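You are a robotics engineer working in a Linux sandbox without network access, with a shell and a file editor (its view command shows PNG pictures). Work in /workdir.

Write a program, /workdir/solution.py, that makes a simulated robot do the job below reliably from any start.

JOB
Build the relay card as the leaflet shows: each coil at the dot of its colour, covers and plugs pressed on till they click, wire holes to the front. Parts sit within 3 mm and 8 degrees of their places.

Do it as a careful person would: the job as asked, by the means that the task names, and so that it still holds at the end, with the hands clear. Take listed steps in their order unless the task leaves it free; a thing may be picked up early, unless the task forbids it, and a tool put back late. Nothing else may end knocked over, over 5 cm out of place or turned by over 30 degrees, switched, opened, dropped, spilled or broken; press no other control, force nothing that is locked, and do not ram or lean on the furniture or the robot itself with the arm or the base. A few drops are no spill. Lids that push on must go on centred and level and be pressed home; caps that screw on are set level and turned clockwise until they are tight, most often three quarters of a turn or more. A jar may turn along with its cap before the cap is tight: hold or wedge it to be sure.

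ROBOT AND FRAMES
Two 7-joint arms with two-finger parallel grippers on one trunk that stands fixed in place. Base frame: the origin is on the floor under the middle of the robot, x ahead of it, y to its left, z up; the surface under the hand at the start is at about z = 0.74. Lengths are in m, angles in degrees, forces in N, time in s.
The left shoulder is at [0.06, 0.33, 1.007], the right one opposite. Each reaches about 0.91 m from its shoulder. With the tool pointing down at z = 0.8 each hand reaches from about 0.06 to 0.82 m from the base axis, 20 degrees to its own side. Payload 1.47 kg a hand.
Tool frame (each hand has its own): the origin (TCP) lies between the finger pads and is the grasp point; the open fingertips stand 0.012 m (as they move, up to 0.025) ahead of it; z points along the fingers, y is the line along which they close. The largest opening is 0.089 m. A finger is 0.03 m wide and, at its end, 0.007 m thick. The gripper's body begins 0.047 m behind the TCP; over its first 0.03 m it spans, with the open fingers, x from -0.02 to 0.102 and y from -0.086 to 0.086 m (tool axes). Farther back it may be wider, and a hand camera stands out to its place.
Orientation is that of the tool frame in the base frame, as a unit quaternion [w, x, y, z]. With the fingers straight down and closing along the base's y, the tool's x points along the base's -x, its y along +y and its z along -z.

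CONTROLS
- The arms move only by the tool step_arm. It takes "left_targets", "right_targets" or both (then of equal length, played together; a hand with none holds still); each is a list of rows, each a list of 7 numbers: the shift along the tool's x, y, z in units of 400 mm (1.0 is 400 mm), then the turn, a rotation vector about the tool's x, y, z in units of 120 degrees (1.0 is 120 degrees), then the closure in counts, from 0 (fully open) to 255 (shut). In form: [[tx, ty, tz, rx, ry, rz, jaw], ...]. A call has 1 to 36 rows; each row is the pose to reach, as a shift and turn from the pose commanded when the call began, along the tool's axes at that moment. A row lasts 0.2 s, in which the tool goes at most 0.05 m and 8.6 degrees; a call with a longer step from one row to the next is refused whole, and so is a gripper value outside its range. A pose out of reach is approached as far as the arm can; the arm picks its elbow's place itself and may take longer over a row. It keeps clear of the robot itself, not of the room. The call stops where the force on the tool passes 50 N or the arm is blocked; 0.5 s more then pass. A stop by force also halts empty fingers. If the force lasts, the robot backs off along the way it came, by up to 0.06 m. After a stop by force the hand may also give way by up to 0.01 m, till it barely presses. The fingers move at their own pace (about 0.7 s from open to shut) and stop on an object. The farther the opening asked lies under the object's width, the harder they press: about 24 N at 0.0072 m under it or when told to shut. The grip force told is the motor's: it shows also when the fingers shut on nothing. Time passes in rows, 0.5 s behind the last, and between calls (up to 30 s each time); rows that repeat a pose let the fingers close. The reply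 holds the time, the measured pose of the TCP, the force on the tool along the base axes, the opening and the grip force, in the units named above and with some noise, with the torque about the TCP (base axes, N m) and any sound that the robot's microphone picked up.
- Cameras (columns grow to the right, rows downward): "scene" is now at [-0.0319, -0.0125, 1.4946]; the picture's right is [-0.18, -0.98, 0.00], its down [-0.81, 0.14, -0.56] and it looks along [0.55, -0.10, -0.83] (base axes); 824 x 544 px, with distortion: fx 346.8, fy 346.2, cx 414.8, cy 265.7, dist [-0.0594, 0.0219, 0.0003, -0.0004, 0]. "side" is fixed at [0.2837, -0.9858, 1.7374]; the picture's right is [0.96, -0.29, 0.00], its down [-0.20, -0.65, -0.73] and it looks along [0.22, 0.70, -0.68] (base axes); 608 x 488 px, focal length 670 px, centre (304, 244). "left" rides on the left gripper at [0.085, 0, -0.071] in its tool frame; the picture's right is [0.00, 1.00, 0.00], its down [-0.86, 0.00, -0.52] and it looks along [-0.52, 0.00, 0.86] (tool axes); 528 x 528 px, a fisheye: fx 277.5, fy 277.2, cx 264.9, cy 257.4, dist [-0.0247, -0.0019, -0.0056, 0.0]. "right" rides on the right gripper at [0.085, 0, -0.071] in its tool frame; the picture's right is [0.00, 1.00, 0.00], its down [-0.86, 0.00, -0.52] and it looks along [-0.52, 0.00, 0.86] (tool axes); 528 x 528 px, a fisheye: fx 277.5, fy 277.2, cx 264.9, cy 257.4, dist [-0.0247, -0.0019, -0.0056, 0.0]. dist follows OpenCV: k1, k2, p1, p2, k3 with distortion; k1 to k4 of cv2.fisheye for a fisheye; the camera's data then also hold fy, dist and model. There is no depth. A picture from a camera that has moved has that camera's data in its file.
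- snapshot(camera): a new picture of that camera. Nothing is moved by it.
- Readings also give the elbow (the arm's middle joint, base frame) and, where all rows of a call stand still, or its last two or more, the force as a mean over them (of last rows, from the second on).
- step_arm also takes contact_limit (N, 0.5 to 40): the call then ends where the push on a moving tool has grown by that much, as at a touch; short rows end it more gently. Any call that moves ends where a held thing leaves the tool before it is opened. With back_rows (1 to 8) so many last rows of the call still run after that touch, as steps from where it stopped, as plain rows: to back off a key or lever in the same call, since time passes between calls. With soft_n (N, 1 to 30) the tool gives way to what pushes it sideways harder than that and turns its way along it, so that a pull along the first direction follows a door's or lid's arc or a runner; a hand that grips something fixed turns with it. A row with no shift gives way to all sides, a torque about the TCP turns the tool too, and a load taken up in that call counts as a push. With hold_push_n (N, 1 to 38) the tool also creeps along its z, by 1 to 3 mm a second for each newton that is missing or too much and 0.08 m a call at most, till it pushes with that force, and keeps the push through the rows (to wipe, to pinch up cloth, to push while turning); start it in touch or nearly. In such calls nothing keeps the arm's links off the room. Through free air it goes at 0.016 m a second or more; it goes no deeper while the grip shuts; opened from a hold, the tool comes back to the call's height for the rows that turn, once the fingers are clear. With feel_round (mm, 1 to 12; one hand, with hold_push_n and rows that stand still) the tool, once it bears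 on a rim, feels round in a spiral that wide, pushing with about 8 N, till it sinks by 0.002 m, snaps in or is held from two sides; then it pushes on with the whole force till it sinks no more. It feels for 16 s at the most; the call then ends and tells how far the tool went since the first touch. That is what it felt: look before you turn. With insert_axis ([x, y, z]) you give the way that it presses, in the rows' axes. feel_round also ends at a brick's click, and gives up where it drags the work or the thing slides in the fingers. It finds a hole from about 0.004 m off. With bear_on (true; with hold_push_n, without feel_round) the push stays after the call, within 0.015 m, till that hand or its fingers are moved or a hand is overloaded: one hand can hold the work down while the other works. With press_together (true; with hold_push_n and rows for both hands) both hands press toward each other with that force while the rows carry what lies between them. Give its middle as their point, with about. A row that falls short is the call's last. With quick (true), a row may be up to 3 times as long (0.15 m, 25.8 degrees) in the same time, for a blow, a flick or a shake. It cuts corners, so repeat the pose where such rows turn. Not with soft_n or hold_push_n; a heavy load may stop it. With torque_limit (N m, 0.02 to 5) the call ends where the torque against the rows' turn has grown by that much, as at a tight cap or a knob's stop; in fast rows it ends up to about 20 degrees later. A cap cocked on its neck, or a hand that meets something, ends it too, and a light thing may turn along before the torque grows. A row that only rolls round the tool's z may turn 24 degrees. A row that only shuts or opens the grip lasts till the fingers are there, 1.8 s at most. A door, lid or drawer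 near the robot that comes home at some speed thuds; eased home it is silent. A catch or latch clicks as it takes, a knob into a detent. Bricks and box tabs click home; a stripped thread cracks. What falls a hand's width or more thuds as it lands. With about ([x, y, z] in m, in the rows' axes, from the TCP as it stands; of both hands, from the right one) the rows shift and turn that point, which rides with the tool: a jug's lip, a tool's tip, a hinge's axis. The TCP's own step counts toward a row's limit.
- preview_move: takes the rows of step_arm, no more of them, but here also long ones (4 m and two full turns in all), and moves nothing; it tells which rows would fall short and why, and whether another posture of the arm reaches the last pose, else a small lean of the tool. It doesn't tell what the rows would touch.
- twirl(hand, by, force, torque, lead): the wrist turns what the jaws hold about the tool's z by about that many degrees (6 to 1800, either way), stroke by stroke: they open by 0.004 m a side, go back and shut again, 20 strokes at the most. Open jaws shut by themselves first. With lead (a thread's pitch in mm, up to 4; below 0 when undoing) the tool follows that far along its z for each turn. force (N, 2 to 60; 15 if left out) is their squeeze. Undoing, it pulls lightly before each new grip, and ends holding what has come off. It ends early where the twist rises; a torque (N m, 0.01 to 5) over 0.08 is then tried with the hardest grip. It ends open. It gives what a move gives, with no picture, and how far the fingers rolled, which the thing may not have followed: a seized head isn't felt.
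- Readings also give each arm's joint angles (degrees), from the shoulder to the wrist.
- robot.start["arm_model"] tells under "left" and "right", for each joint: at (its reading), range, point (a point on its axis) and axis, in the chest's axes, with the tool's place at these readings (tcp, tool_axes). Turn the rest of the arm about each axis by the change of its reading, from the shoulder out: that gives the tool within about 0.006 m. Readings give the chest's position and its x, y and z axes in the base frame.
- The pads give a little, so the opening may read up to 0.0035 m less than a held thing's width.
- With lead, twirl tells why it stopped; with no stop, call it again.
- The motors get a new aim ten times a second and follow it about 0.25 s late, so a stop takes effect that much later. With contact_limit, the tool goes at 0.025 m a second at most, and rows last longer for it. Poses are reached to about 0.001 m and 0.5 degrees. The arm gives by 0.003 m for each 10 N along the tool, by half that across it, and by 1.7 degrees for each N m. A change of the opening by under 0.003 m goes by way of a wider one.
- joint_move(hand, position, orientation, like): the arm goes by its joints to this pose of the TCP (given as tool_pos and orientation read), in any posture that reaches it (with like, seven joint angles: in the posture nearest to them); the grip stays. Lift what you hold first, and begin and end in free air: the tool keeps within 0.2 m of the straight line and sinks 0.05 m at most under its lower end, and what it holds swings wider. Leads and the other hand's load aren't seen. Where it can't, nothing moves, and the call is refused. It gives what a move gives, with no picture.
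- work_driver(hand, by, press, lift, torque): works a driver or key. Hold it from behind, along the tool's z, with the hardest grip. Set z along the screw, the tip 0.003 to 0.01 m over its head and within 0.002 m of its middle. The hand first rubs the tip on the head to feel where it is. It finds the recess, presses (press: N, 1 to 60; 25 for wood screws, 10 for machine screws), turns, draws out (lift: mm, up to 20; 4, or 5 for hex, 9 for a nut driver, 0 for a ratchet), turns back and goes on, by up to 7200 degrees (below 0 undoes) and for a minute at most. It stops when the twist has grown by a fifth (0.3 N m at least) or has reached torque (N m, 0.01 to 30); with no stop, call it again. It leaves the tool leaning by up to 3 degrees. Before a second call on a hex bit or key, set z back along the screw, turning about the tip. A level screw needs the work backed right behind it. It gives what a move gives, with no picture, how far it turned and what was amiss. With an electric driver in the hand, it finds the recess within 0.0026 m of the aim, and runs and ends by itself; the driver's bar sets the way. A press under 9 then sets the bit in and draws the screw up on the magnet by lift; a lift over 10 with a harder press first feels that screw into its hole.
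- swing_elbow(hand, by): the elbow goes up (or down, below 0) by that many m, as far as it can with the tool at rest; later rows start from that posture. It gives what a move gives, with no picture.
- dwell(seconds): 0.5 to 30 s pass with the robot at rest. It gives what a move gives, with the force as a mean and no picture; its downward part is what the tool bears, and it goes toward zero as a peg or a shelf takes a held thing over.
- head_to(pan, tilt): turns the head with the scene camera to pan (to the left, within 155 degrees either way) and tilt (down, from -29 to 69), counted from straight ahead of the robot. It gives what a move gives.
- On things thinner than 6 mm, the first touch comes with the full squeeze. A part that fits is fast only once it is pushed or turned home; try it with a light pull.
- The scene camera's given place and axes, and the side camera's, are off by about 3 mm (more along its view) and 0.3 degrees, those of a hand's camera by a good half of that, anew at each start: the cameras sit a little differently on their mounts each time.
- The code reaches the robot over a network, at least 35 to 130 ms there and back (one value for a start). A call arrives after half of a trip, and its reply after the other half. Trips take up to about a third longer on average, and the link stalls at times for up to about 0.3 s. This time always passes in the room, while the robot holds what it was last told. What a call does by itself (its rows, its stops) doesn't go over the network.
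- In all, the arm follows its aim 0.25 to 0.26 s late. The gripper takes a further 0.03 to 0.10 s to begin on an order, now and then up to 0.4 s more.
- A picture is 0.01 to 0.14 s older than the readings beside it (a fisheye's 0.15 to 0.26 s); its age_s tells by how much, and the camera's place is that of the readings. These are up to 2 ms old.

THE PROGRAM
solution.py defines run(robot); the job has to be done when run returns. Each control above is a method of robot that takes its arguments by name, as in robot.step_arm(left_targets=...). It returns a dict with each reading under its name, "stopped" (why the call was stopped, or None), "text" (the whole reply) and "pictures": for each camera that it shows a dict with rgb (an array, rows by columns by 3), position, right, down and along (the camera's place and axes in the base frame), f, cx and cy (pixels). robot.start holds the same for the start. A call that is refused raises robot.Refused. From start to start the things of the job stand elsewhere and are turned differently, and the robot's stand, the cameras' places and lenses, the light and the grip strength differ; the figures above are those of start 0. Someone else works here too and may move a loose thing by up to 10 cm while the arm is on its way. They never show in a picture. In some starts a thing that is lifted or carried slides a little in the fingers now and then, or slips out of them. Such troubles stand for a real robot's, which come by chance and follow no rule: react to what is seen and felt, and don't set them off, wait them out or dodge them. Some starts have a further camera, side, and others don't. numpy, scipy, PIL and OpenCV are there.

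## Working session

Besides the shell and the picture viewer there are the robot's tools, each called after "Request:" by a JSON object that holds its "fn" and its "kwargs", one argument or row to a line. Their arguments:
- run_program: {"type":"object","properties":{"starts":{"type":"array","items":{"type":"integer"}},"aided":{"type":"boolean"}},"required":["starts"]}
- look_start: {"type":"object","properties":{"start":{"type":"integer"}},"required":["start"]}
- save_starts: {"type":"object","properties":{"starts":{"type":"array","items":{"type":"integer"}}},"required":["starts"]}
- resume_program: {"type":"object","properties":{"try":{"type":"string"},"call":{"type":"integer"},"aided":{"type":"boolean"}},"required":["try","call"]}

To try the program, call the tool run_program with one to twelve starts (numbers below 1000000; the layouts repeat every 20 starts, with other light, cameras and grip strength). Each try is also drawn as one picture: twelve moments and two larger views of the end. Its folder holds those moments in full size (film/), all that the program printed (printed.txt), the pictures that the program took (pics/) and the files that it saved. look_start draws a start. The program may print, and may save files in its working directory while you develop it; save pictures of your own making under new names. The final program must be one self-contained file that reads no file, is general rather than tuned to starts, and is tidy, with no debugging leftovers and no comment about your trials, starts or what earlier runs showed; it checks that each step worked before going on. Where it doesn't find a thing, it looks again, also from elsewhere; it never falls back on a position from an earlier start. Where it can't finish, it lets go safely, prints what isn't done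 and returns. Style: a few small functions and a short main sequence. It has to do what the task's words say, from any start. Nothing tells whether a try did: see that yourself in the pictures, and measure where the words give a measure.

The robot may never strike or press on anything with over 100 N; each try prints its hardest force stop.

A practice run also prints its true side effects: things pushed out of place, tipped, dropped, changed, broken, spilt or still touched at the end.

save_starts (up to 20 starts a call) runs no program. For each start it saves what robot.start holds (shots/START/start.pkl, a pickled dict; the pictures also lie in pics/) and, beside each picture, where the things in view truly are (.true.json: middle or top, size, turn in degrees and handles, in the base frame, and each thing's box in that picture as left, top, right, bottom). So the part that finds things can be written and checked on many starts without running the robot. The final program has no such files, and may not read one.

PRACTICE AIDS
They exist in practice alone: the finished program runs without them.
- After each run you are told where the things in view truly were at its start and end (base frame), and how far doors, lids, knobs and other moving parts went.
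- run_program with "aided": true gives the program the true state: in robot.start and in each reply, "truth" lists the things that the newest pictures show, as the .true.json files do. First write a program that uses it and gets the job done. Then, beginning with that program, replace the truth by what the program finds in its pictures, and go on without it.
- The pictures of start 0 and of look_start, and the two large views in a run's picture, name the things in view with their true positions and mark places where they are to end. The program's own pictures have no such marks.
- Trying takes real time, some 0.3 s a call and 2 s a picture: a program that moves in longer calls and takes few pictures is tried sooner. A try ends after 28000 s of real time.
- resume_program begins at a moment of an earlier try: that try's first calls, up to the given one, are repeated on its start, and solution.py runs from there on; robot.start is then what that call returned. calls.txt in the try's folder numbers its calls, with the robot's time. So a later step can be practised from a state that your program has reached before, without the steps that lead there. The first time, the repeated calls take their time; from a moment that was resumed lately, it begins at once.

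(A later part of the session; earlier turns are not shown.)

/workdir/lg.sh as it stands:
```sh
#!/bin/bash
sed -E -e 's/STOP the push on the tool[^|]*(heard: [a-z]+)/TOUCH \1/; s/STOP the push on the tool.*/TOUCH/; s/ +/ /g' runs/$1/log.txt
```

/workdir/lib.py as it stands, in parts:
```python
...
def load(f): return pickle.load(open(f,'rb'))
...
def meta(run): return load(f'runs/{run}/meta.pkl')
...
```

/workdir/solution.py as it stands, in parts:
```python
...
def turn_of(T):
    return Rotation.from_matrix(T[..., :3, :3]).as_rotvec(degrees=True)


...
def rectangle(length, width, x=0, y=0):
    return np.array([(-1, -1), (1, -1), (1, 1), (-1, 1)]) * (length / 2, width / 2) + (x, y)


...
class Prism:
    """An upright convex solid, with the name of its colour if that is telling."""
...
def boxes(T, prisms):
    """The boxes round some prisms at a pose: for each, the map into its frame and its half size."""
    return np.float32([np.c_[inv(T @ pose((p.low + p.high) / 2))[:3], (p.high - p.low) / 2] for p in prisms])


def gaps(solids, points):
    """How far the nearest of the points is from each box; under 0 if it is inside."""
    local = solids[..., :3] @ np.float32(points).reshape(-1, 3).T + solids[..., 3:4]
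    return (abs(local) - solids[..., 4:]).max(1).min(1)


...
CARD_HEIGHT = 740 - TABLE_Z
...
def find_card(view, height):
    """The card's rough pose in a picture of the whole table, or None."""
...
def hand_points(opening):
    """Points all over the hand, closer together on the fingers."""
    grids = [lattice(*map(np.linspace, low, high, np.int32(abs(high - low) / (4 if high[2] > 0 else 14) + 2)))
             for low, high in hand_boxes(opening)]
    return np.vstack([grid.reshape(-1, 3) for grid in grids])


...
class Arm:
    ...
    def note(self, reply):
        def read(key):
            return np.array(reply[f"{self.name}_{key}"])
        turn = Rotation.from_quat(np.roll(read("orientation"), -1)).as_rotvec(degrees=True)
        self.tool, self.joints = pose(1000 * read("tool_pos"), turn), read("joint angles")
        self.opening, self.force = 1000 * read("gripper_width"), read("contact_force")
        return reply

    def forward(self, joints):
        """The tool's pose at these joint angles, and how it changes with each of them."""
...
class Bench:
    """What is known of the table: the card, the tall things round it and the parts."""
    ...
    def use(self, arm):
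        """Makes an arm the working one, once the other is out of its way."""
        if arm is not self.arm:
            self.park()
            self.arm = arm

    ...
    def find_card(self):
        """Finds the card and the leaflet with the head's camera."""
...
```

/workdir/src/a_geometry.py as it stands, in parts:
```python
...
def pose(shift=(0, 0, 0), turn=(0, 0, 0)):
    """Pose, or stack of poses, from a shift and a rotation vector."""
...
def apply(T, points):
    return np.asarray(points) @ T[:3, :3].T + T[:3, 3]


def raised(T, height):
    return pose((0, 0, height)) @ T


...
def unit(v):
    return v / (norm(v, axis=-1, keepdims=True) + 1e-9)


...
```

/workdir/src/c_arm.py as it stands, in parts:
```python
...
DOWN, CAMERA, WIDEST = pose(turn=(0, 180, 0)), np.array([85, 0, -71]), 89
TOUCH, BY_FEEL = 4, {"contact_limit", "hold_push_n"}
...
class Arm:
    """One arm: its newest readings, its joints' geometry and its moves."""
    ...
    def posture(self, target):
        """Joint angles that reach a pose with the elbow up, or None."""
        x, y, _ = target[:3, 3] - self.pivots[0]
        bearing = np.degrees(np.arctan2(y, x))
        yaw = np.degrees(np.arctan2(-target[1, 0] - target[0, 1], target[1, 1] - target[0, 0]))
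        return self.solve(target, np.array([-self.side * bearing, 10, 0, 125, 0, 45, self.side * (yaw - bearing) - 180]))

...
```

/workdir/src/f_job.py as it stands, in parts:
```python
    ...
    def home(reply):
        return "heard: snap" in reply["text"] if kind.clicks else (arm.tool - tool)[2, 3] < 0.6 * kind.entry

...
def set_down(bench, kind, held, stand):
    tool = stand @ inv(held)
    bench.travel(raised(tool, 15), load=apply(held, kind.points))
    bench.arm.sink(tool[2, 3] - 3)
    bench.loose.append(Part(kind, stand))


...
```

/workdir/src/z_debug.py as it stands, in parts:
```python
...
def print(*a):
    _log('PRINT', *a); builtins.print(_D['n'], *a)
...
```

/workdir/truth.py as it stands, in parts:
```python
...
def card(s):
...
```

```bash
cd /workdir; for r in 0 1; do echo START $r; ./lg.sh 007_start$r | grep -B5 "^PRINT Set" | cut -c1-210; done
```

```text
START 0
> shows [v82] white coil (53.4 201.0 -3.4|179.9 0.0 -0.0) 0.23 0.45 False
 83 180s l s (53.9 200.7 30.2|179.9 0.1 0.1) F [-0.1 -0.1 0.3] w37.9 g0 
 84 181s l s (53.9 200.7 30.2|179.9 0.1 0.1) F [ 0. -0. -0.3] w37.9 g0 
 85 182s l s (54.0 202.0 55.2|179.9 0.1 0.1) F [-0.5 1.4 0.5] w37.9 g0 
 86 183s l s (54.0 200.7 77.6|179.9 0.1 0.1) F [-0.2 -0.1 -0. ] w37.9 g0 
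PRINT Setback: the white coil is no longer where it was.
--
> shows [v266 v269] white coil (14.7 -90.1 8.6|0.9 0.0 0.0) 0.86 0.67 True
> fill -> None cpu3.4
== 269 fill armature(14.3 30.0 28.5|-0.0 0.0 0.0)1.00
> plan_move -> [armature(125.3 278.8 -12.2|18.8 -0.0 0.0)1.04 left G[0.0 (-0.0 0.0 29.0|0.0 -0.0 0.0) w13.8 o26] (14.3 30.0 28.5|-0.0 0.0 0.0) True] cpu0.1
 270 522s l s (-29.8 -123.4 221.1|135.3 0.1 -0.0) F [0.3 0.9 0.1] w0.0 g19 left hand out of reach, approached as far as the arm can: row 7 (row 7: the arm is stretched; short by 0.015 m and 0.0 degrees)
PRINT Setback: the left arm fell short.
--
> shows [v577] plug (-127.7 -194.8 -2.8|112.6 0.0 0.0) -0.59 -0.22 False
 578 1060s r s (-128.8 -195.3 31.9|112.6 0.1 0.2) F [-0.2 0.1 0.2] w30.2 g0 
 579 1060s r s (-128.8 -195.3 31.9|112.6 0.1 0.2) F [-0. -0. -0.1] w30.2 g0 
 580 1062s r s (-127.3 -194.9 57.6|112.6 0.1 0.1) F [0.1 0.5 0. ] w30.2 g0 
 581 1063s r s (-128.4 -194.1 79.6|112.6 0.1 0.2) F [-0.1 0.3 0.2] w30.2 g0 
PRINT Setback: the plug is no longer where it was.
--
> plan_move -> [plug(-59.6 -164.6 5.2|172.7 -90.0 0.0)1.06 right G[9.3 (19.8 -0.0 30.3|180.0 -30.0 0.0) w17.7 o24] (-129.7 10.3 -2.9|45.0 -1.5 0.0) False] cpu2.6
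 607 1128s r s (-8.5 -208.8 81.1|-134.8 0.1 0.1) F [-0.2 0.3 0.1] w0.1 g19 
 608 1129s r s (-7.5 -208.8 81.2|-134.8 0.1 0.1) F [0.2 0.2 0.1] w23.9 g0 
 609 1130s r s (-8.2 -208.1 106.1|-134.8 0.1 0.1) F [-0.1 -1. 0.1] w23.9 g0 
 610 1132s r s (-7.8 -208.2 127.8|-134.8 0.1 0.1) F [-0. -0. 0.1] w23.9 g0 
PRINT Setback: there is no free way.
START 1
 79 snap left
 80 168s l j (-5.6 200.4 81.2|180.0 -0.0 -0.1) F [-0.2 0. -0.7] w0.0 g23 J[12, 14, 0, 124, 0, 43, 12] d0 
 81 169s l s (-5.7 200.6 81.2|180.0 -0.0 0.0) F [-0.2 0. -0. ] w0.0 g22 
 82 snap left
> update [v79 v82] [purple coil(-0.7 199.7 -2.7|-178.9 -0.0 -0.0)1.05 purple coil(54.2 255.1 -2.3|-0.6 0.0 0.0)0.97] n 15 cpu0.4
PRINT Setback: the white coil is no longer where it was.
```

```bash
cd /workdir && ./lg.sh 007_start8 | grep -B3 "^PRINT Set" | cut -c1-330 | head -52
```

```text
> shows [v116] purple coil (14.2 29.4 7.2|-0.3 -0.0 -0.0) 0.95 0.57 True
> fill -> None cpu10.0
== 116 fill purple coil(14.0 -30.0 8.0|-0.0 0.0 0.0)1.00
PRINT Setback: no purple coil is in sight.
--
 173 354s l s (0.2 254.8 32.5|1.1 -0.0 -0.0) F [ 0.1 0.3 -0. ] w38.3 g0 
 174 355s l s (-0.2 253.6 57.5|1.0 0.0 0.0) F [-0.1 -0.8 0.4] w38.3 g0 
 175 356s l s (0.5 254.5 79.0|1.1 -0.0 -0.0) F [-0.1 0.1 0.1] w38.3 g0 
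PRINT Setback: the white coil is no longer where it was.
--
 242 480s l s (24.5 178.2 89.0|61.2 -0.3 0.1) F [-0. -0.1 0.1] w26.1 g0 
 243 481s l s (25.2 178.8 113.8|61.2 -0.2 0.1) F [0.1 0. 0. ] w26.1 g0 
 244 483s l s (25.2 178.6 136.6|61.2 -0.3 0.1) F [-0.2 0.1 0.2] w26.1 g0 
PRINT Setback: stopped (left hand): the held thing left the tool; the commanded pose is now the measured one.
--
 570 1070s r s (-124.5 -1.7 81.8|118.0 0.1 -0.2) F [-0.1 0.1 -0.4] w30.2 g0 
 571 1071s r s (-124.0 -1.5 106.9|118.0 0.1 -0.2) F [ 0.1 -0.1 0.9] w30.2 g0 
 572 1073s r s (-124.0 -0.7 129.4|118.0 0.1 -0.2) F [ 0.1 -0.1 0.1] w30.2 g0 
PRINT Setback: stopped (right hand): the held thing left the tool; the commanded pose is now the measured one.
--
 614 1179s l s (-130.2 -18.0 24.5|166.8 60.2 0.3) F [-0.1 0.2 0.1] w30.0 g0 
 615 1180s l s (-150.1 -12.5 37.1|166.8 60.2 0.3) F [ 0. 0.1 -0.7] w30.0 g0 
 616 1182s l s (-150.5 -13.3 58.5|166.9 60.2 0.5) F [ 0.2 0.2 -0. ] w30.0 g0 
PRINT Setback: a move was refused: it found no way there; nothing moved.
--
 679 1320s l s (-130.3 -18.1 25.1|167.0 59.9 0.2) F [ 0.1 0.2 -0.2] w30.0 g0 
 680 1321s l s (-151.8 -11.8 37.0|166.9 59.9 -0.0) F [ 0.2 0.1 -0.6] w30.0 g0 
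 681 1322s l s (-151.8 -12.9 57.9|167.2 59.9 0.3) F [0. 0. 0.1] w30.0 g0 
PRINT Setback: a move was refused: it found no way there; nothing moved.
--
 717 1405s r s (-113.5 -21.8 25.8|-101.9 -0.1 0.1) F [0.4 0.3 1. ] w27.2 g0 
 718 1406s r s (-113.4 -22.1 50.9|-102.0 -0.1 0.1) F [ 0.2 -0.5 0.8] w26.7 g0 
 719 1408s r s (-114.0 -21.0 73.1|-101.9 -0.1 0.1) F [-0.3 -0.1 0.2] w26.7 g0 
PRINT Setback: the plug is no longer where it was.
--
 762 1502s l s (-132.5 -17.2 24.7|167.7 60.0 0.1) F [-0.2 0. 0.2] w30.2 g0 
 763 1503s l s (-153.9 -12.7 37.2|167.9 59.8 0.0) F [-0.1 -0.6 0. ] w30.2 g0 
 764 1504s l s (-154.7 -13.4 59.2|167.7 59.8 -0.1) F [0.2 0. 0.2] w30.2 g0 
PRINT Setback: a move was refused: it found no way there; nothing moved.
--
 827 1643s l s (-132.2 -17.5 24.8|169.6 59.9 0.2) F [-0. 0.1 -0.1] w30.0 g0 
 828 1644s l s (-154.5 -13.3 37.2|169.7 59.9 0.4) F [0.1 0. 0.3] w30.0 g0 
 829 1645s l s (-153.6 -12.9 59.4|169.7 59.9 0.3) F [0.3 0. 0. ] w30.0 g0 
PRINT Setback: a move was refused: it found no way there; nothing moved.
--
 860 1717s l s (-150.4 22.0 81.1|45.1 0.0 0.0) F [0.1 0. 0.2] w0.0 g17 
 861 snap left
> update [v858 v861] [] n 15 cpu0.1
PRINT Setback: the plug is no longer where it was.
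--
 923 1838s l s (-156.8 51.5 23.4|174.6 60.0 0.2) F [ 0.3 -0.1 0.3] w29.8 g0 
 924 1838s l s (-177.0 53.1 36.6|174.7 60.0 0.4) F [ 0.9 -0.1 0.4] w29.8 g0 
```

```bash
cd /workdir && sed -i 's/s\/ +\/ \/g/s\/F \\[ *-?0\\.[0-9]? +-?0\\.[0-9]? +-?0\\.[0-9]? *\\]\/\/; s\/ +\/ \/g/' lg.sh; ./lg.sh 007_start8 | awk '/^ 561 /{p=1} /^ 570 /{p=0} /^ 600 /{p=1} /^ 615 /{p=0} /^ 708 /{p=1} /^ 717 /{p=0} p' | cut -c1-250; ./lg.sh 007_start8 | grep -E "plan_move|set_down" | tail -16 | cut -c15-220; ./lg.sh 007_start8 | grep -B8 -m1 "left the tool" | cut -c1-200
```

```text
 561 snap right
> shows [v561] plug (-114.4 -103.1 4.6|-0.3 90.0 0.0) 1.16 0.59 True
 562 1056s r s (-97.9 -103.3 51.5|-0.2 0.1 -0.0) F [ 0.3 1. -0.7] w30.4 g0 {'cont': 4} 
 563 1058s r s (-97.9 -102.9 26.6|-0.2 0.1 -0.0) w30.4 g0 {'cont': 4} 
 564 snap right
> shows [v564] plug (-114.4 -103.0 4.6|-0.5 90.0 0.0) 0.96 0.45 True
 565 1060s r s (-97.9 -102.9 26.6|-0.2 0.0 -0.0) w18.0 g22 
 566 1062s r s (-98.8 -103.0 47.5|-0.2 0.0 -0.0) w18.0 g22 {'cont': 12} 
> pick -> (-16.6 0.0 -22.1|-0.0 90.0 0.0) cpu0.5
 567 1063s r s (-98.9 -102.7 81.9|-0.2 0.1 -0.0) F [-0.3 0.1 -1.6] w18.0 g22 
 568 1068s r j (-124.7 -1.6 81.7|118.0 0.1 -0.1) w0.0 g18 J[40, -14, -1, 156, 0, 38, 102] d30 STOP stopped (right hand): the held thing left the tool; the commanded pose is now the measured one
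 569 1069s r s (-124.5 -1.7 81.8|118.0 0.1 -0.1) w0.0 g18 
 600 1154s l s (-109.7 -76.8 119.5|-0.1 0.1 -0.1) w0.2 g18 
 601 1160s l j (-151.0 -13.2 119.3|166.9 60.2 0.5) w0.2 g17 J[82, 13, -1, 132, -89, 53, 139] d3 
 602 1162s l s (-151.0 -12.4 58.2|166.8 60.2 0.3) w29.7 g0 
 603 snap left
> shows [v603] plug (-97.7 -25.4 3.8|166.5 90.0 0.0) 0.97 0.62 True
 604 1164s l s (-150.7 -12.5 37.6|166.8 60.2 0.3) w29.7 g0 {'cont': 4} 
 605 1167s l s (-129.4 -18.1 24.8|166.8 60.2 0.3) w29.7 g0 {'cont': 4} 
 606 snap left
> shows [v606] plug (-97.5 -25.3 3.6|166.7 90.0 0.0) 0.92 0.72 True
 607 1168s l s (-129.5 -18.1 24.9|166.8 60.2 0.3) w18.0 g22 
 608 1170s l s (-130.0 -18.3 44.7|166.9 60.2 0.5) w18.0 g22 {'cont': 12} 
> pick -> (2.2 -0.0 -39.1|-0.0 29.8 -0.0) cpu0.6
 609 1172s l s (-129.5 -17.7 103.7|166.9 60.2 0.5) w18.0 g22 
610 joint_move REFUSED it found no way there; nothing moved
 611 1172s l s (-129.6 -18.0 103.5|166.8 60.2 0.3) w18.0 g22 
 612 snap left
 613 1178s l s (-130.2 -18.1 24.6|166.8 60.2 0.3) F [0.8 0.2 1.2] w18.0 g22 {'cont': 4} STOP stopped in row 22 (left hand): the force on the tool changed by as much as was asked; the commanded pose now lies on the row's line, as far along as the tool
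> sink over 21.3
 614 1179s l s (-130.2 -18.0 24.5|166.8 60.2 0.3) w30.0 g0 
 708 1394s l j (-90.8 599.3 247.1|90.4 0.0 0.0) w0.1 g18 J[-25, -30, -2, 139, -1, 70, -116] d2 
 709 1395s l s (-90.5 599.1 247.1|90.4 -0.0 0.2) w0.1 g17 
 710 1397s r j (-113.9 -21.3 84.1|-102.0 -0.3 0.0) w0.0 g18 J[34, -14, 1, 156, 0, 39, -43] d1 
 711 1398s r s (-113.5 -21.1 72.2|-101.9 -0.1 0.1) w26.8 g0 
 712 snap right
> shows [v712] plug (-113.6 -21.3 -12.6|168.0 0.0 0.0) 0.60 0.29 True
 713 1401s r s (-114.3 -21.2 51.3|-101.9 -0.2 0.0) w26.8 g0 {'cont': 4} 
 714 1403s r s (-113.4 -21.7 25.9|-101.9 -0.1 0.1) w27.2 g1 {'cont': 4} 
 715 snap right
> shows [v715] plug (-113.3 -21.3 -12.3|169.4 -0.0 0.0) -0.01 -0.23 False
 716 1404s r s (-113.5 -21.8 25.8|-101.9 -0.1 0.1) F [0.4 0.4 1. ] w27.2 g1 
 [plug(-97.7 -25.6 3.9|166.4 90.0 0.0)1.16 left G[12.3 (-21.4 0.0 33.1|0.0 -30.0 0.0) w17.7 o30] (-129.6 10.0 -2.9|0.0 -1.5 0.0) False] cpu11.2
 [plug(-98.5 -25.0 3.4|167.9 90.0 0.0)1.06 left G[12.3 (-21.4 0.0 33.1|0.0 -30.0 0.0) w17.7 o30] (-129.6 10.0 -2.9|0.0 -1.5 0.0) False] cpu9.3
 [plug(-98.2 -25.2 3.9|166.9 90.0 0.0)1.19 left G[12.3 (-21.4 0.0 33.1|0.0 -30.0 0.0) w17.7 o30] (-129.6 10.0 -2.9|0.0 -1.5 0.0) False] cpu8.9
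 [plug(-97.7 -24.8 3.5|168.0 90.0 0.0)1.17 left G[12.3 (-21.4 0.0 33.1|0.0 -30.0 0.0) w17.7 o30] (-129.6 10.0 -2.9|0.0 -1.5 0.0) False] cpu9.7
 [plug(-113.4 -21.3 -12.5|168.1 -0.0 0.0)0.76 right G[1.3 (-0.0 -0.0 38.3|90.0 -0.0 0.0) w14.8 o27] (-39.5 -90.0 1.0|-0.0 0.0 0.0) True] cpu0.2
 [plug(-101.0 -24.3 4.0|167.4 90.0 0.0)1.10 left G[12.3 (-21.4 0.0 33.1|0.0 -30.0 0.0) w17.7 o30] (-129.6 10.0 -2.9|0.0 -1.5 0.0) False] cpu8.3
 [plug(-100.6 -24.0 3.3|167.8 90.0 0.0)1.13 left G[12.3 (-21.4 0.0 33.1|0.0 -30.0 0.0) w17.7 o30] (-129.6 10.0 -2.9|0.0 -1.5 0.0) False] cpu9.6
 [plug(-100.0 -23.7 3.3|170.3 90.0 0.0)1.05 left G[12.3 (-21.4 0.0 33.1|0.0 -30.0 0.0) w17.7 o30] (-129.6 10.0 -2.9|0.0 -1.5 0.0) False] cpu9.3
 [plug(-99.9 -23.5 3.4|169.4 90.0 0.0)1.13 left G[12.3 (-21.4 0.0 33.1|0.0 -30.0 0.0) w17.7 o30] (-129.6 10.0 -2.9|0.0 -1.5 0.0) False] cpu8.8
 [plug(-99.4 -23.0 3.4|170.5 90.0 0.0)1.20 left G[12.3 (-21.4 0.0 33.1|0.0 -30.0 0.0) w17.7 o30] (-129.6 10.0 -2.9|0.0 -1.5 0.0) False] cpu9.8
 [plug(-139.6 48.9 -13.0|-4.7 0.0 -0.0)0.79 left G[1.3 (-0.0 0.0 38.3|0.0 -0.0 0.0) w17.7 o30] (-39.5 -90.0 1.0|-0.0 0.0 0.0) True] cpu0.1
 [plug(-123.3 47.3 4.0|174.9 90.0 0.0)1.12 left G[12.3 (-21.4 0.0 33.1|0.0 -30.0 0.0) w17.7 o30] (-129.6 10.0 -2.9|0.0 -1.5 0.0) False] cpu3.4
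 [plug(-123.6 48.8 3.5|-5.2 -90.0 0.0)0.96 left G[12.3 (21.4 -0.0 33.1|180.0 -30.0 0.0) w17.7 o30] (-129.7 10.3 -2.9|45.0 -1.5 0.0) False] cpu3.4
 [plug(-139.4 49.9 -12.6|174.3 -0.0 -0.0)0.84 left G[1.3 (-0.0 0.0 38.3|0.0 -0.0 0.0) w17.7 o30] (-39.5 -90.0 1.0|-0.0 0.0 0.0) True] cpu0.1
None cpu0.2
 [plug(-129.6 10.0 -2.9|0.0 -1.5 0.0)1.00 left G[0.0 (-0.0 0.0 35.9|0.0 -0.0 0.0) w17.7 o30] (-39.5 -90.0 1.0|-0.0 0.0 0.0) True] cpu0.0
 234 469s l s (7.7 295.9 51.0|147.4 -0.1 -0.1) w26.0 g0 {'cont': 4} 
 235 471s l s (7.9 296.1 25.2|147.4 -0.1 -0.1) w26.0 g0 {'cont': 4} 
 236 snap left
> shows [v236] armature (7.7 295.9 -3.0|147.1 0.0 -0.0) 1.06 0.41 True
 237 473s l s (8.1 296.1 25.4|146.9 -0.1 -0.1) w14.0 g22 
 238 475s l s (8.5 295.9 45.7|146.9 -0.1 -0.1) w14.0 g22 {'cont': 12} 
> pick -> (0.1 0.0 -28.4|0.0 0.1 0.0) cpu0.5
 239 476s l s (7.8 295.6 85.0|146.9 -0.1 -0.1) w14.0 g21 
 240 478s l j (23.3 175.2 88.7|60.7 -0.2 0.1) F [-1.3 -1.7 0. ] w0.0 g18 J[32, 13, 2, 123, -1, 44, -85] d53 STOP stopped (left hand): the held thing left the tool; the commanded pose is now the measur
```

```bash
cd /workdir && for r in 0 1 8; do ./lg.sh 007_start$r | grep -E "^> sink|'feel'|^== |snap$|set_down" | sed -E 's/^== [0-9]+ fill ([a-z ]+)\(.*/\n\1:/; s/> sink over//; s/.*(F \[[^]]*\])?.*feel.: ([0-9]).*touch: (\[[^]]*\])(.*)/ FEEL\2 \3\4/; s/.*TOUCH heard: snap/ snap/; s/> set_down.*/ DOWN/' | tr -d '\n' | sed -E 's/([a-z]+ coil|armature|cover|plug):/ | \1/g'; echo; grep calibrate runs/007_start$r/log.txt; tail -1 runs/007_start$r/log.txt; done
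```

```text
 | white coil | white coil 18.1 FEEL3 [-0.001, 0.0004, -0.0003] | purple coil -0.6 | purple coil 17.2 FEEL3 [0.0007, 0.0004, -0.0005] | white coil -0.6 | armature -0.4 | armature | armature 0.2 | armature 0.1 | armature 7.8 FEEL3 [0.0003, 0.001, 0.0001] | cover 410 773s r s (19.4 90.3 48.7|-0.1 -0.2 0.2) F [ 1.5 1.9 -1.3] w34.8 g24 {'cont': 4} STOP stopped in row 16 (right hand): the force on the tool changed by as much as was asked; the commanded pose now lies on the row's line, as far along as the tool got heard: snap -0.1 | cover 433 813s r s (19.8 30.4 49.4|0.2 -0.2 -0.1) F [ 0.5 -1.7 0.4] w34.8 g24 {'cont': 4} STOP stopped in row 16 (right hand): the force on the tool changed by as much as was asked; the commanded pose now lies on the row's line, as far along as the tool got heard: snap 0.2 | cover 2.2 FEEL3 [0.0, -0.0003, -0.0008] heard: snap | cover 4.1 FEEL3 [0.0023, 0.0007, -0.0038] heard: snap | plug 3.4 FEEL3 [-0.0003, 0.0005, -0.0056] heard: snap | plug 6.2 FEEL3 [-0.0024, -0.0008, -0.0056] heard: snap | plug 5.2 FEEL3 [-0.0002, 0.0002, -0.003] 561 1035s r s (-41.0 -29.3 36.1|-0.1 -0.1 -0.1) F [-0.7 0.4 -2.2] w18.0 g24 {'cont': 4} STOP stopped in row 2 (right hand): the force on the tool changed by as much as was asked; the commanded pose now lies on the row's line, as far along as the tool got heard: snap 0.2 | plug | plug | plug -1.2 DOWN -0.9 DOWN 4.8 FEEL3 [0.0, 0.0009, -0.0058] heard: snap
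> calibrate -> [[ 2.33 -1.09  1.99 -0.26  0.21  0.14 -0.09  0.59  0.06] (-6.6 -5.5 -0.2|-0.1 0.0 0.0)] cpu0.8
> calibrate -> [[-1.26  0.47 -2.88 -0.03 -0.07  0.35 -0.33  0.08 -0.09] (0.1 -0.6 0.5|-0.4 0.0 0.0)] cpu0.8
real 2489.2320618629456 cpu 607.074935719
 | white coil | white coil 19.7 FEEL3 [-0.0002, -0.0002, -0.0184] | purple coil 0.3 | purple coil -0.1 | white coil 17.8 FEEL3 [0.0003, 0.0012, -0.0004] | armature -0.0 | armature 1.0 | armature 0.5 | armature 8.7 FEEL3 [-0.001, 0.0007, 0.0001] | cover 374 610s r s (18.3 90.2 49.1|-0.0 -0.1 0.0) F [ 0.5 0.9 -1. ] w35.1 g28 {'cont': 4} STOP stopped in row 17 (right hand): the force on the tool changed by as much as was asked; the commanded pose now lies on the row's line, as far along as the tool got heard: snap 0.2 | cover 397 648s r s (18.9 30.3 49.0|0.1 0.1 0.0) F [-0.6 1.8 -1.6] w34.7 g27 {'cont': 4} STOP stopped in row 16 (right hand): the force on the tool changed by as much as was asked; the commanded pose now lies on the row's line, as far along as the tool got heard: snap 0.1 | cover 420 685s r s (19.2 -29.9 49.3|0.1 0.1 -0.2) w34.8 g28 {'cont': 4} STOP stopped in row 16 (right hand): the force on the tool changed by as much as was asked; the commanded pose now lies on the row's line, as far along as the tool got heard: snap 0.0 | cover 443 721s r s (18.6 -89.9 48.4|-0.2 0.0 -0.0) w34.7 g28 {'cont': 4} STOP stopped in row 17 (right hand): the force on the tool changed by as much as was asked; the commanded pose now lies on the row's line, as far along as the tool got heard: snap -0.1 | plug 5.3 FEEL3 [-0.0002, -0.0003, -0.0041] 469 777s r s (-40.6 90.7 36.5|-1.2 -0.5 0.0) F [ 0.1 0.6 -1.2] w18.2 g28 {'cont': 4} STOP stopped in row 2 (right hand): the force on the tool changed by as much as was asked; the commanded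 pose now lies on the row's line, as far along as the tool got heard: snap -0.3 | plug 5.0 FEEL3 [-0.0007, -0.0017, -0.0061] heard: snap | plug 4.2 FEEL3 [-0.0002, 0.0, -0.0053] heard: snap | plug -1.2 DOWN -0.2 DOWN 4.7 FEEL3 [-0.0001, 0.0007, -0.0055] heard: snap
> calibrate -> [[-0.6   0.71 -0.2  -0.19  0.26 -0.03 -0.16  0.59 -0.34] (-2.4 4.3 0.1|-0.5 0.0 0.0)] cpu0.6
> calibrate -> [[ 0.97  0.37 -1.23 -0.09  0.11  0.18  0.1   0.3   0.01] (0.4 0.2 -0.1|-0.2 0.0 0.0)] cpu0.7
real 2127.1029858589172 cpu 512.988664981
 | white coil -0.7 | purple coil -0.8 | purple coil | purple coil 19.6 FEEL3 [-0.0032, 0.0007, -0.0202] | white coil | white coil -0.4 | armature | armature -0.8 | armature -0.5 | armature -0.2 | armature 1.6 | cover 4.1 FEEL3 [-0.003, 0.0001, -0.0038] heard: snap | cover 416 767s r s (19.7 29.7 49.3|179.9 0.0 0.1) w35.1 g22 {'cont': 4} STOP stopped in row 16 (right hand): the force on the tool changed by as much as was asked; the commanded pose now lies on the row's line, as far along as the tool got heard: snap 0.3 | cover 2.4 FEEL3 [-0.0004, -0.0002, -0.0007] heard: snap | cover 475 851s r s (18.0 -90.4 48.8|179.9 0.3 0.3) w34.8 g22 {'cont': 4} STOP stopped in row 16 (right hand): the force on the tool changed by as much as was asked; the commanded pose now lies on the row's line, as far along as the tool got heard: snap 0.1 | plug 4.4 FEEL3 [-0.0007, -0.0006, -0.0057] heard: snap | plug 4.7 FEEL3 [-0.0007, 0.0002, -0.0049] heard: snap | plug 4.4 FEEL3 [-0.001, -0.0023, -0.0051] heard: snap | plug | plug 21.3 | plug 21.9 | plug | plug 21.7 | plug 21.5 | plug | plug 20.2 | plug -2.0 FEEL3 [0.0035, 0.0015, -0.0001] -2.5 FEEL6 [0.002, 0.0062, 0.0] -4.2 DOWN | plug | plug
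> calibrate -> [[-1.26  0.37 -0.19 -0.15  0.23  0.05 -0.32  0.49 -0.08] (-3.3 -1.0 0.1|-0.0 0.0 0.0)] cpu0.7
> calibrate -> [[ 0.86  0.51 -3.25 -0.2   0.27 -0.05 -0.21 -0.11 -0.52] (-0.4 0.4 0.6|0.0 0.0 0.0)] cpu0.7
real 4322.419155359268 cpu 1398.56970157
```

```bash
cd /workdir && cat > lg.sh <<'E'
#!/bin/bash
sed -E -e 's/STOP stopped in row [0-9]+ \([a-z]+ hand\): the force on the tool changed.*as the tool got/TOUCH/; s/STOP stopped in row [0-9]+ \([a-z]+ hand\)/STOP/; s/; the commanded pose is now the measured one//; s/F \[ *-?0\.[0-9]? +-?0\.[0-9]? +-?0\.[0-9]? *\]//; s/-0\.0([ |)])/0\1/g; s/ 0\.0([ |)])/ 0\1/g; s/ +/ /g' runs/$1/log.txt
E
cat > sm.sh <<'E'
#!/bin/bash
for r in "$@"; do echo -n "$r"; ./lg.sh $r | grep -E "^> sink|'feel'|^== |heard: snap|set_down|^PRINT Set" | sed -E 's/^== ([0-9]+) fill (.)[a-z]* ?(c?)[a-z]*\(.*/ |\2\3@\1/; s/> sink over//; s/.*feel.: ([0-9]).*touch: \[([^]]*)\](.*)/ F\1[\2]\3/; s/0\.00([0-9])([0-9])/\1.\2/g; s/.*TOUCH heard: snap/ */; s/ heard: snap/*/; s/> set_down.*/ DOWN/; s/PRINT Setback: (.{0,60}).*/ !!\1/; s/, /,/g' | tr -d '\n'; echo; tail -1 runs/$r/log.txt | cut -c1-60; done
E
chmod +x sm.sh; nproc; grep -o '^> [a-z_]*.*cpu[0-9.]*$' runs/007_start1/log.txt | sed -E 's/^> ([a-z_]*).*cpu/\1 /' | awk '{s[$1]+=$2;n[$1]++} END{for(k in s)print k,n[k],s[k]}'; grep '^> update' runs/007_start1/log.txt | sed -E 's/\] \[.*\] n/ n/' | awk 'NF>9'
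cat > t_arm.py <<'E'
from lib import *
class R: start=load('shots/8/start.pkl'); Refused=Exception
for run,n,h,tool in [('007_start8',606,'left',pose((-129.6,10,-2.9),(0,-1.5,0))@pose((-21.4,0,33.1),(0,-30,0))@DOWN),('007_start0',606,'right',pose((-59.6,-164.6,5.2),(0,0,172.7))@pose(turn=(0,-90,0))@pose((19.8,0,30.3),(0,0,180))@pose(turn=(0,-30,0))@DOWN)]:
    a=Arm(R,h); card=meta(run)['meta'][n]['card']; print(a.low,a.high,a.pivots[0])
    for back,up in [(0,0),(0,15),(25,22),(25,50),(0,90)]:
        T=raised(card@tool@pose((0,0,-back)),up); print(back,up,a.posture(T),T[:3,3].round(),apply(T,(0,0,-300)).round())
print(a.pivots,a.home[:3,3])
E
python t_arm.py
```

```text
2
insert 16 3.4
calibrate 2 1.3
fill 16 369.8
plan_move 37 298.3
pick 18 8.2
set_down 2 0.4
update 25 175.6
> update [v35 v38 v41 v44 v47 v50 n 9 cpu43.1
> update [v55 v58 v61 v64 v67 v70 n 16 cpu45.7
> update [v86 v89 v92 v95 v98 v101 n 16 cpu40.8
[-167. -108. -167.   40. -167.  -87. -167.] [167. 110. 167. 179. 167. 170. 167.] [  60.   329.8 1007. ]
0 0 [ 82.69  20.57 -12.8  128.7  -53.75  31.81 -62.21] [ 289. -109.  782.] [ 132. -109. 1038.]
0 15 [ 81.08  18.21 -10.84 128.97 -52.75  33.76 -64.  ] [ 289. -109.  797.] [ 132. -109. 1053.]
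25 22 [ 79.61  13.49  -6.97 129.8  -50.23  38.15 -66.26] [ 276. -109.  826.] [ 119. -109. 1081.]
25 50 [ 77.63   9.77  -4.35 129.55 -47.64  41.48 -69.82] [ 276. -109.  854.] [ 119. -109. 1109.]
0 90 [ 75.32   8.08  -3.35 128.54 -46.12  42.8  -73.45] [ 289. -109.  872.] [ 132. -109. 1128.]
[-167. -108. -167.   40. -167.  -87. -167.] [167. 110. 167. 179. 167. 170. 167.] [  60.  -330.2 1007. ]
0 0 [   3.77   66.81    2.09   54.1    10.93  117.78 -166.95] [ 509. -238.  777.] [ 766. -273.  927.]
0 15 [   3.76   65.14    2.04   54.66   11.11  118.87 -166.73] [ 509. -238.  792.] [ 766. -273.  942.]
25 22 None [ 530. -241.  812.] [ 788. -276.  962.]
25 50 None [ 530. -241.  840.] [ 788. -276.  990.]
0 90 [   3.68   58.61    1.83   54.06   12.22  125.85 -165.16] [ 509. -238.  867.] [ 766. -273. 1017.]
[[  60.  -330.2 1007. ]
 [  60.  -330.2 1007. ]
 [  18.  -515.8 1229.8]
 [  64.4 -502.  1250. ]
 [ 375.3 -346.1 1297.9]
 [ 375.3 -346.1 1297.9]
 [ 438.9 -304.3 1200.9]] [ 438.9 -304.4 1051.1]
```

View /workdir/runs/007_start8/film.png

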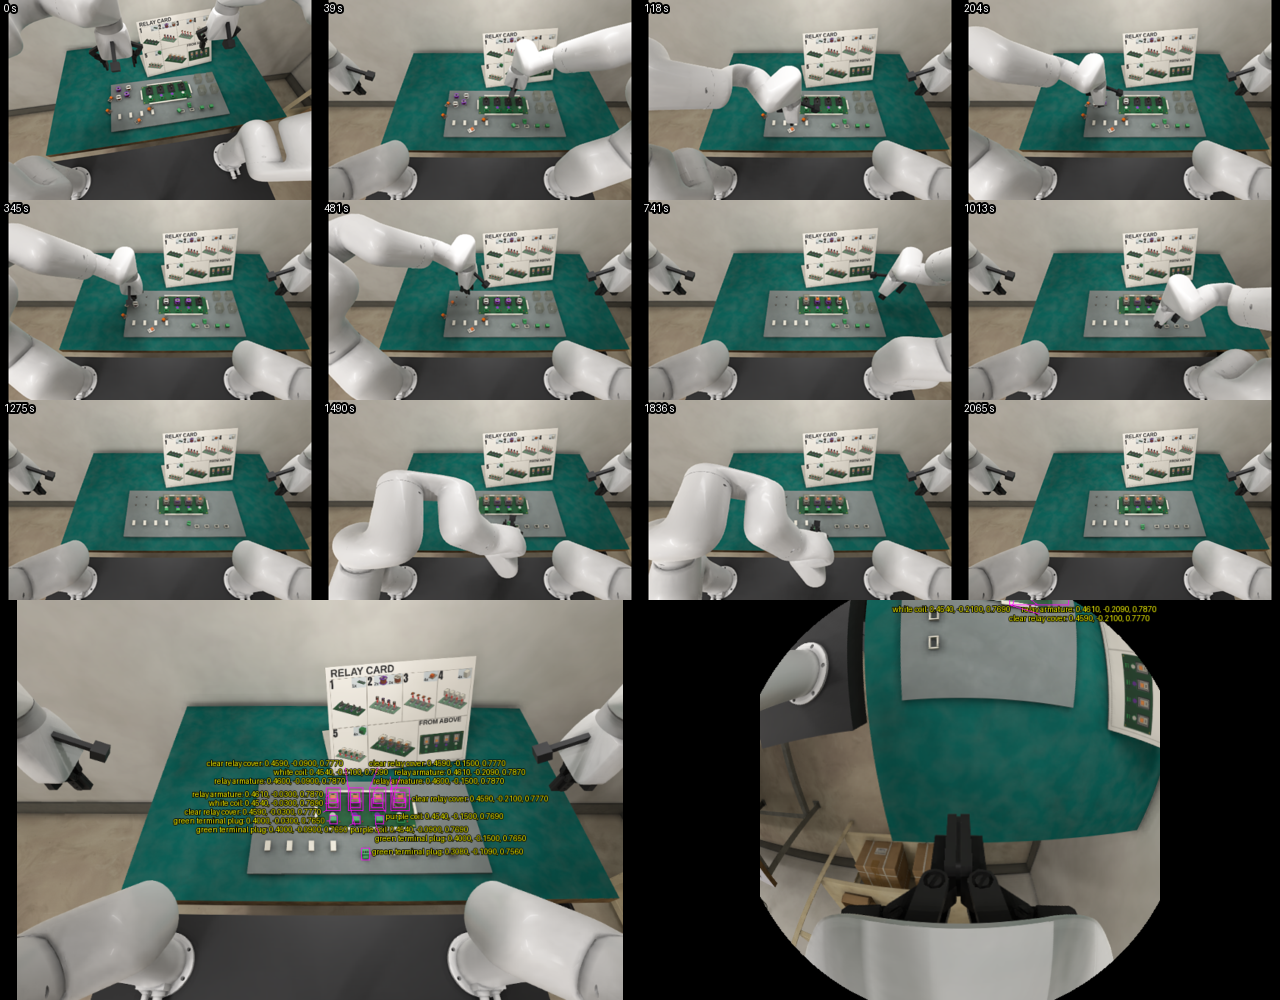

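```bash
cd /workdir && cat src/[a-y]_*.py > solution.py && cat >> solution.py <<'E'

import pickle
def run(robot):
    bench=Bench(robot); bench.find_card(); rng=np.random.default_rng(int(bench.card[1,3]+1000)); out=[]
    solids=np.vstack([bench.tall, boxes(np.eye(4), [Prism(rectangle(3000, 3000), 0, CARD_HEIGHT + 48)])])
    for arm in bench.arms:
        bench.use(arm); n=0
        while n<45:
            T=bench.card@pose((rng.uniform(-230,50),rng.uniform(-150,250)*arm.side,rng.choice([90,110,140])),(0,0,rng.uniform(0,360)))@pose(turn=(0,rng.choice([0,30,60,60,-30,45]),0))@DOWN
            q=arm.posture(T)
            if q is None: continue
            P=[arm.forward(j)[0] for j in np.linspace(arm.joints,q,20)]
            if min(gaps(solids,apply(p,hand_points(20))).min() for p in P)<8: continue
            n+=1; x,y,z,w=Rotation.from_matrix(T[:3,:3]).as_quat().tolist(); q0=arm.joints.copy(); why=''
            try:
                r=arm.note(robot.joint_move(hand=arm.name,position=(T[:3,3]/1000).tolist(),orientation=[w,x,y,z],like=q.tolist())); ok=1; arm.aim=T; why=r['stopped']
            except robot.Refused as e:
                ok=0; c=inv(arm.aim)@T
                why=str(e)+' | '+robot.preview_move(**{arm.name+'_targets':[np.r_[c[:3,3]/400,turn_of(c)/120,255].tolist()]})['text']
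            out.append((arm.name,q0,q,T,ok,arm.joints.copy(),why))
        pickle.dump(out,open('out.pkl','wb'))
E
```

```text
(no output)
```

Request:
{"fn": "run_program", "kwargs": {
  "starts": [8,18]
}}

```text
start 8: the program ran to its end; ended at 329 s after 99 calls; force stops 0; side effects: none; picture: runs/008_start8/film.png
truly, at the start (base frame, m): white coil middle [0.495, 0.08, 0.758], turned -90.0 degrees; relay armature middle [0.352, -0.019, 0.76], turned -127.0 degrees; purple coil middle [0.495, 0.135, 0.758], turned -90.0 degrees; relay armature middle [0.442, 0.18, 0.755], turned 57.0 degrees; purple coil middle [0.454, 0.092, 0.758], turned -81.0 degrees; relay armature middle [0.373, 0.192, 0.752], turned 139.0 degrees; white coil middle [0.44, 0.135, 0.758], turned -90.0 degrees; relay armature middle [0.294, 0.047, 0.755], turned 28.0 degrees; clear relay cover middle [0.49, -0.31, 0.77], turned -90.0 degrees; green terminal plug middle [0.313, -0.162, 0.761], turned 33.0 degrees; clear relay cover middle [0.49, -0.38, 0.77], turned -90.0 degrees; green terminal plug middle [0.338, -0.223, 0.756], turned -90.0 degrees; clear relay cover middle [0.41, -0.31, 0.77], turned -90.0 degrees; green terminal plug middle [0.31, -0.28, 0.761], turned -90.0 degrees; clear relay cover middle [0.41, -0.38, 0.77], turned -90.0 degrees; green terminal plug middle [0.31, -0.33, 0.761], turned -90.0 degrees
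truly, at the end (base frame, m): white coil middle [0.495, 0.08, 0.758], turned -90.0 degrees; relay armature middle [0.352, -0.019, 0.76], turned -127.0 degrees; purple coil middle [0.495, 0.135, 0.758], turned -90.0 degrees; relay armature middle [0.442, 0.18, 0.755], turned 57.0 degrees; purple coil middle [0.454, 0.092, 0.758], turned -81.0 degrees; relay armature middle [0.373, 0.192, 0.752], turned 139.0 degrees; white coil middle [0.44, 0.135, 0.758], turned -90.0 degrees; relay armature middle [0.294, 0.047, 0.755], turned 28.0 degrees; clear relay cover middle [0.49, -0.31, 0.77], turned -90.0 degrees; green terminal plug middle [0.313, -0.162, 0.761], turned 33.0 degrees; clear relay cover middle [0.49, -0.38, 0.77], turned -90.0 degrees; green terminal plug middle [0.338, -0.223, 0.756], turned -90.0 degrees; clear relay cover middle [0.41, -0.31, 0.77], turned -90.0 degrees; green terminal plug middle [0.31, -0.28, 0.761], turned -90.0 degrees; clear relay cover middle [0.41, -0.38, 0.77], turned -90.0 degrees; green terminal plug middle [0.31, -0.33, 0.761], turned -90.0 degrees

start 18: the program ran to its end; ended at 303 s after 100 calls; force stops 0; side effects: none; picture: runs/008_start18/film.png
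truly, at the start (base frame, m): white coil middle [0.495, 0.28, 0.758], turned -90.0 degrees; relay armature middle [0.251, 0.334, 0.753], turned 105.0 degrees; purple coil middle [0.495, 0.335, 0.758], turned -90.0 degrees; relay armature middle [0.285, 0.291, 0.755], turned 85.0 degrees; purple coil middle [0.44, 0.28, 0.758], turned -90.0 degrees; relay armature middle [0.356, -0.025, 0.755], turned 21.0 degrees; white coil middle [0.44, 0.335, 0.758], turned -90.0 degrees; relay armature middle [0.312, 0.095, 0.755], turned -20.0 degrees; clear relay cover middle [0.474, -0.101, 0.77], turned 0.0 degrees; green terminal plug middle [0.31, 0.02, 0.761], turned -90.0 degrees; clear relay cover middle [0.49, -0.18, 0.77], turned -90.0 degrees; green terminal plug middle [0.31, -0.03, 0.761], turned -90.0 degrees; clear relay cover middle [0.41, -0.11, 0.77], turned -90.0 degrees; green terminal plug middle [0.299, -0.063, 0.761], turned 114.0 degrees; clear relay cover middle [0.41, -0.18, 0.77], turned -90.0 degrees; green terminal plug middle [0.31, -0.13, 0.761], turned -90.0 degrees
truly, at the end (base frame, m): white coil middle [0.495, 0.28, 0.758], turned -90.0 degrees; relay armature middle [0.251, 0.334, 0.753], turned 105.0 degrees; purple coil middle [0.495, 0.335, 0.758], turned -90.0 degrees; relay armature middle [0.285, 0.291, 0.755], turned 85.0 degrees; purple coil middle [0.44, 0.28, 0.758], turned -90.0 degrees; relay armature middle [0.356, -0.025, 0.755], turned 21.0 degrees; white coil middle [0.44, 0.335, 0.758], turned -90.0 degrees; relay armature middle [0.312, 0.095, 0.755], turned -20.0 degrees; clear relay cover middle [0.474, -0.101, 0.77], turned 0.0 degrees; green terminal plug middle [0.31, 0.02, 0.761], turned -90.0 degrees; clear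 relay cover middle [0.49, -0.18, 0.77], turned -90.0 degrees; green terminal plug middle [0.31, -0.03, 0.761], turned -90.0 degrees; clear relay cover middle [0.41, -0.11, 0.77], turned -90.0 degrees; green terminal plug middle [0.299, -0.063, 0.761], turned 114.0 degrees; clear relay cover middle [0.41, -0.18, 0.77], turned -90.0 degrees; green terminal plug middle [0.31, -0.13, 0.761], turned -90.0 degrees
```

```bash
cd /workdir && cat > t_jm.py <<'E'
from lib import *
class R: start=load('shots/8/start.pkl'); Refused=Exception
A={h:Arm(R,h) for h in ('left','right')}; oks=[]
for run in ('008_start8','008_start18'):
    for h,q0,q,T,ok,qe,why in load(f'runs/{run}/out.pkl'):
        a=A[h]; P=np.array([a.forward(j)[0][:3,3] for j in np.linspace(q0,q,30)]); d=unit(P[-1]-P[0]); s=np.clip((P-P[0])@d,0,norm(P[-1]-P[0]))
        dev=norm(P-P[0]-s[:,None]*d,axis=1).max(); sink=min(P[0,2],P[-1,2])-P[:,2].min(); W=apply(T,(0,0,-250))
        if not ok or why: print(h,q0.round(),q.round(),'dev %.0f sink %.0f'%(dev,sink),W.round(),why[38:260])
        else: oks.append((dev,sink,abs(qe-q).max(),W[0],W[1]*a.side,W[2]))
oks=np.array(oks); print(len(oks)); print(oks[np.argsort(-oks[:,0])[:8]].round()); print(oks[np.argsort(-oks[:,1])[:4]].round()); print(oks[np.argsort(-oks[:,2])[:6]].round()); print(oks[np.argsort(oks[:,3])[:6]].round())
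E
python t_jm.py
```

```text
left [ 56.  -7.  11. 148. -28.  59. -38.] [ 81.  57.  -6.  58. -30.  95. 132.] dev 33 sink 0 [ 204. -340. 1019.]  left hand would fall short: row 1 (row 1: the arm would meet the other arm; short by 0.098 m and 56.0 degrees; another posture of the arm reaches the last pose)
left [  34.    6.    0.  146. -145.   35.  162.] [-10. -54.  86. 175. -16. -44.  68.] dev 28 sink 0 [  80.  128. 1017.]  every row is in reach
right [41. 28.  7. 99. 34. 43. 96.] [-29. -62.  80. 178. -25. -41.  81.] dev 185 sink 0 [ 150. -162. 1017.]  every row is in reach
177
[[ 147.    4.    5.  288.  147. 1017.]
 [ 128.    0.    1.  479.  183. 1059.]
 [ 118.    0.    4.  561.  -81.  967.]
 [ 116.   33.    1.  410.   14. 1017.]
 [ 109.    0.    7.  156.  -86. 1109.]
 [ 104.    9.    2.  264.   43. 1079.]
 [ 101.    0.    2.  359.  261.  987.]
 [  96.    0.    2.  591.  199.  967.]]
[[  71.   44.    2.  212.   65. 1017.]
 [ 116.   33.    1.  410.   14. 1017.]
 [  36.   29.    1.  311.   58. 1142.]
 [  27.   27.    1.  191.   97. 1017.]]
[[  16.    0.   17.  151.  -56. 1109.]
 [  26.    0.   14.  256.  -25. 1112.]
 [  26.   22.   12.  451.  212. 1079.]
 [  66.    0.   12.  379.  103. 1069.]
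 [  20.    0.   11.  175.  -55. 1109.]
 [  12.    0.   11.  460.  132. 1112.]]
[[   6.    0.    0.   50.  135.  967.]
 [  14.   14.    4.   88.   52.  987.]
 [  45.    3.    3.   92.   97.  987.]
 [  41.    1.    7.   95.  -37. 1079.]
 [  68.    0.    3.  101.  -76. 1017.]
 [  32.    9.    2.  105.   95. 1017.]]
```

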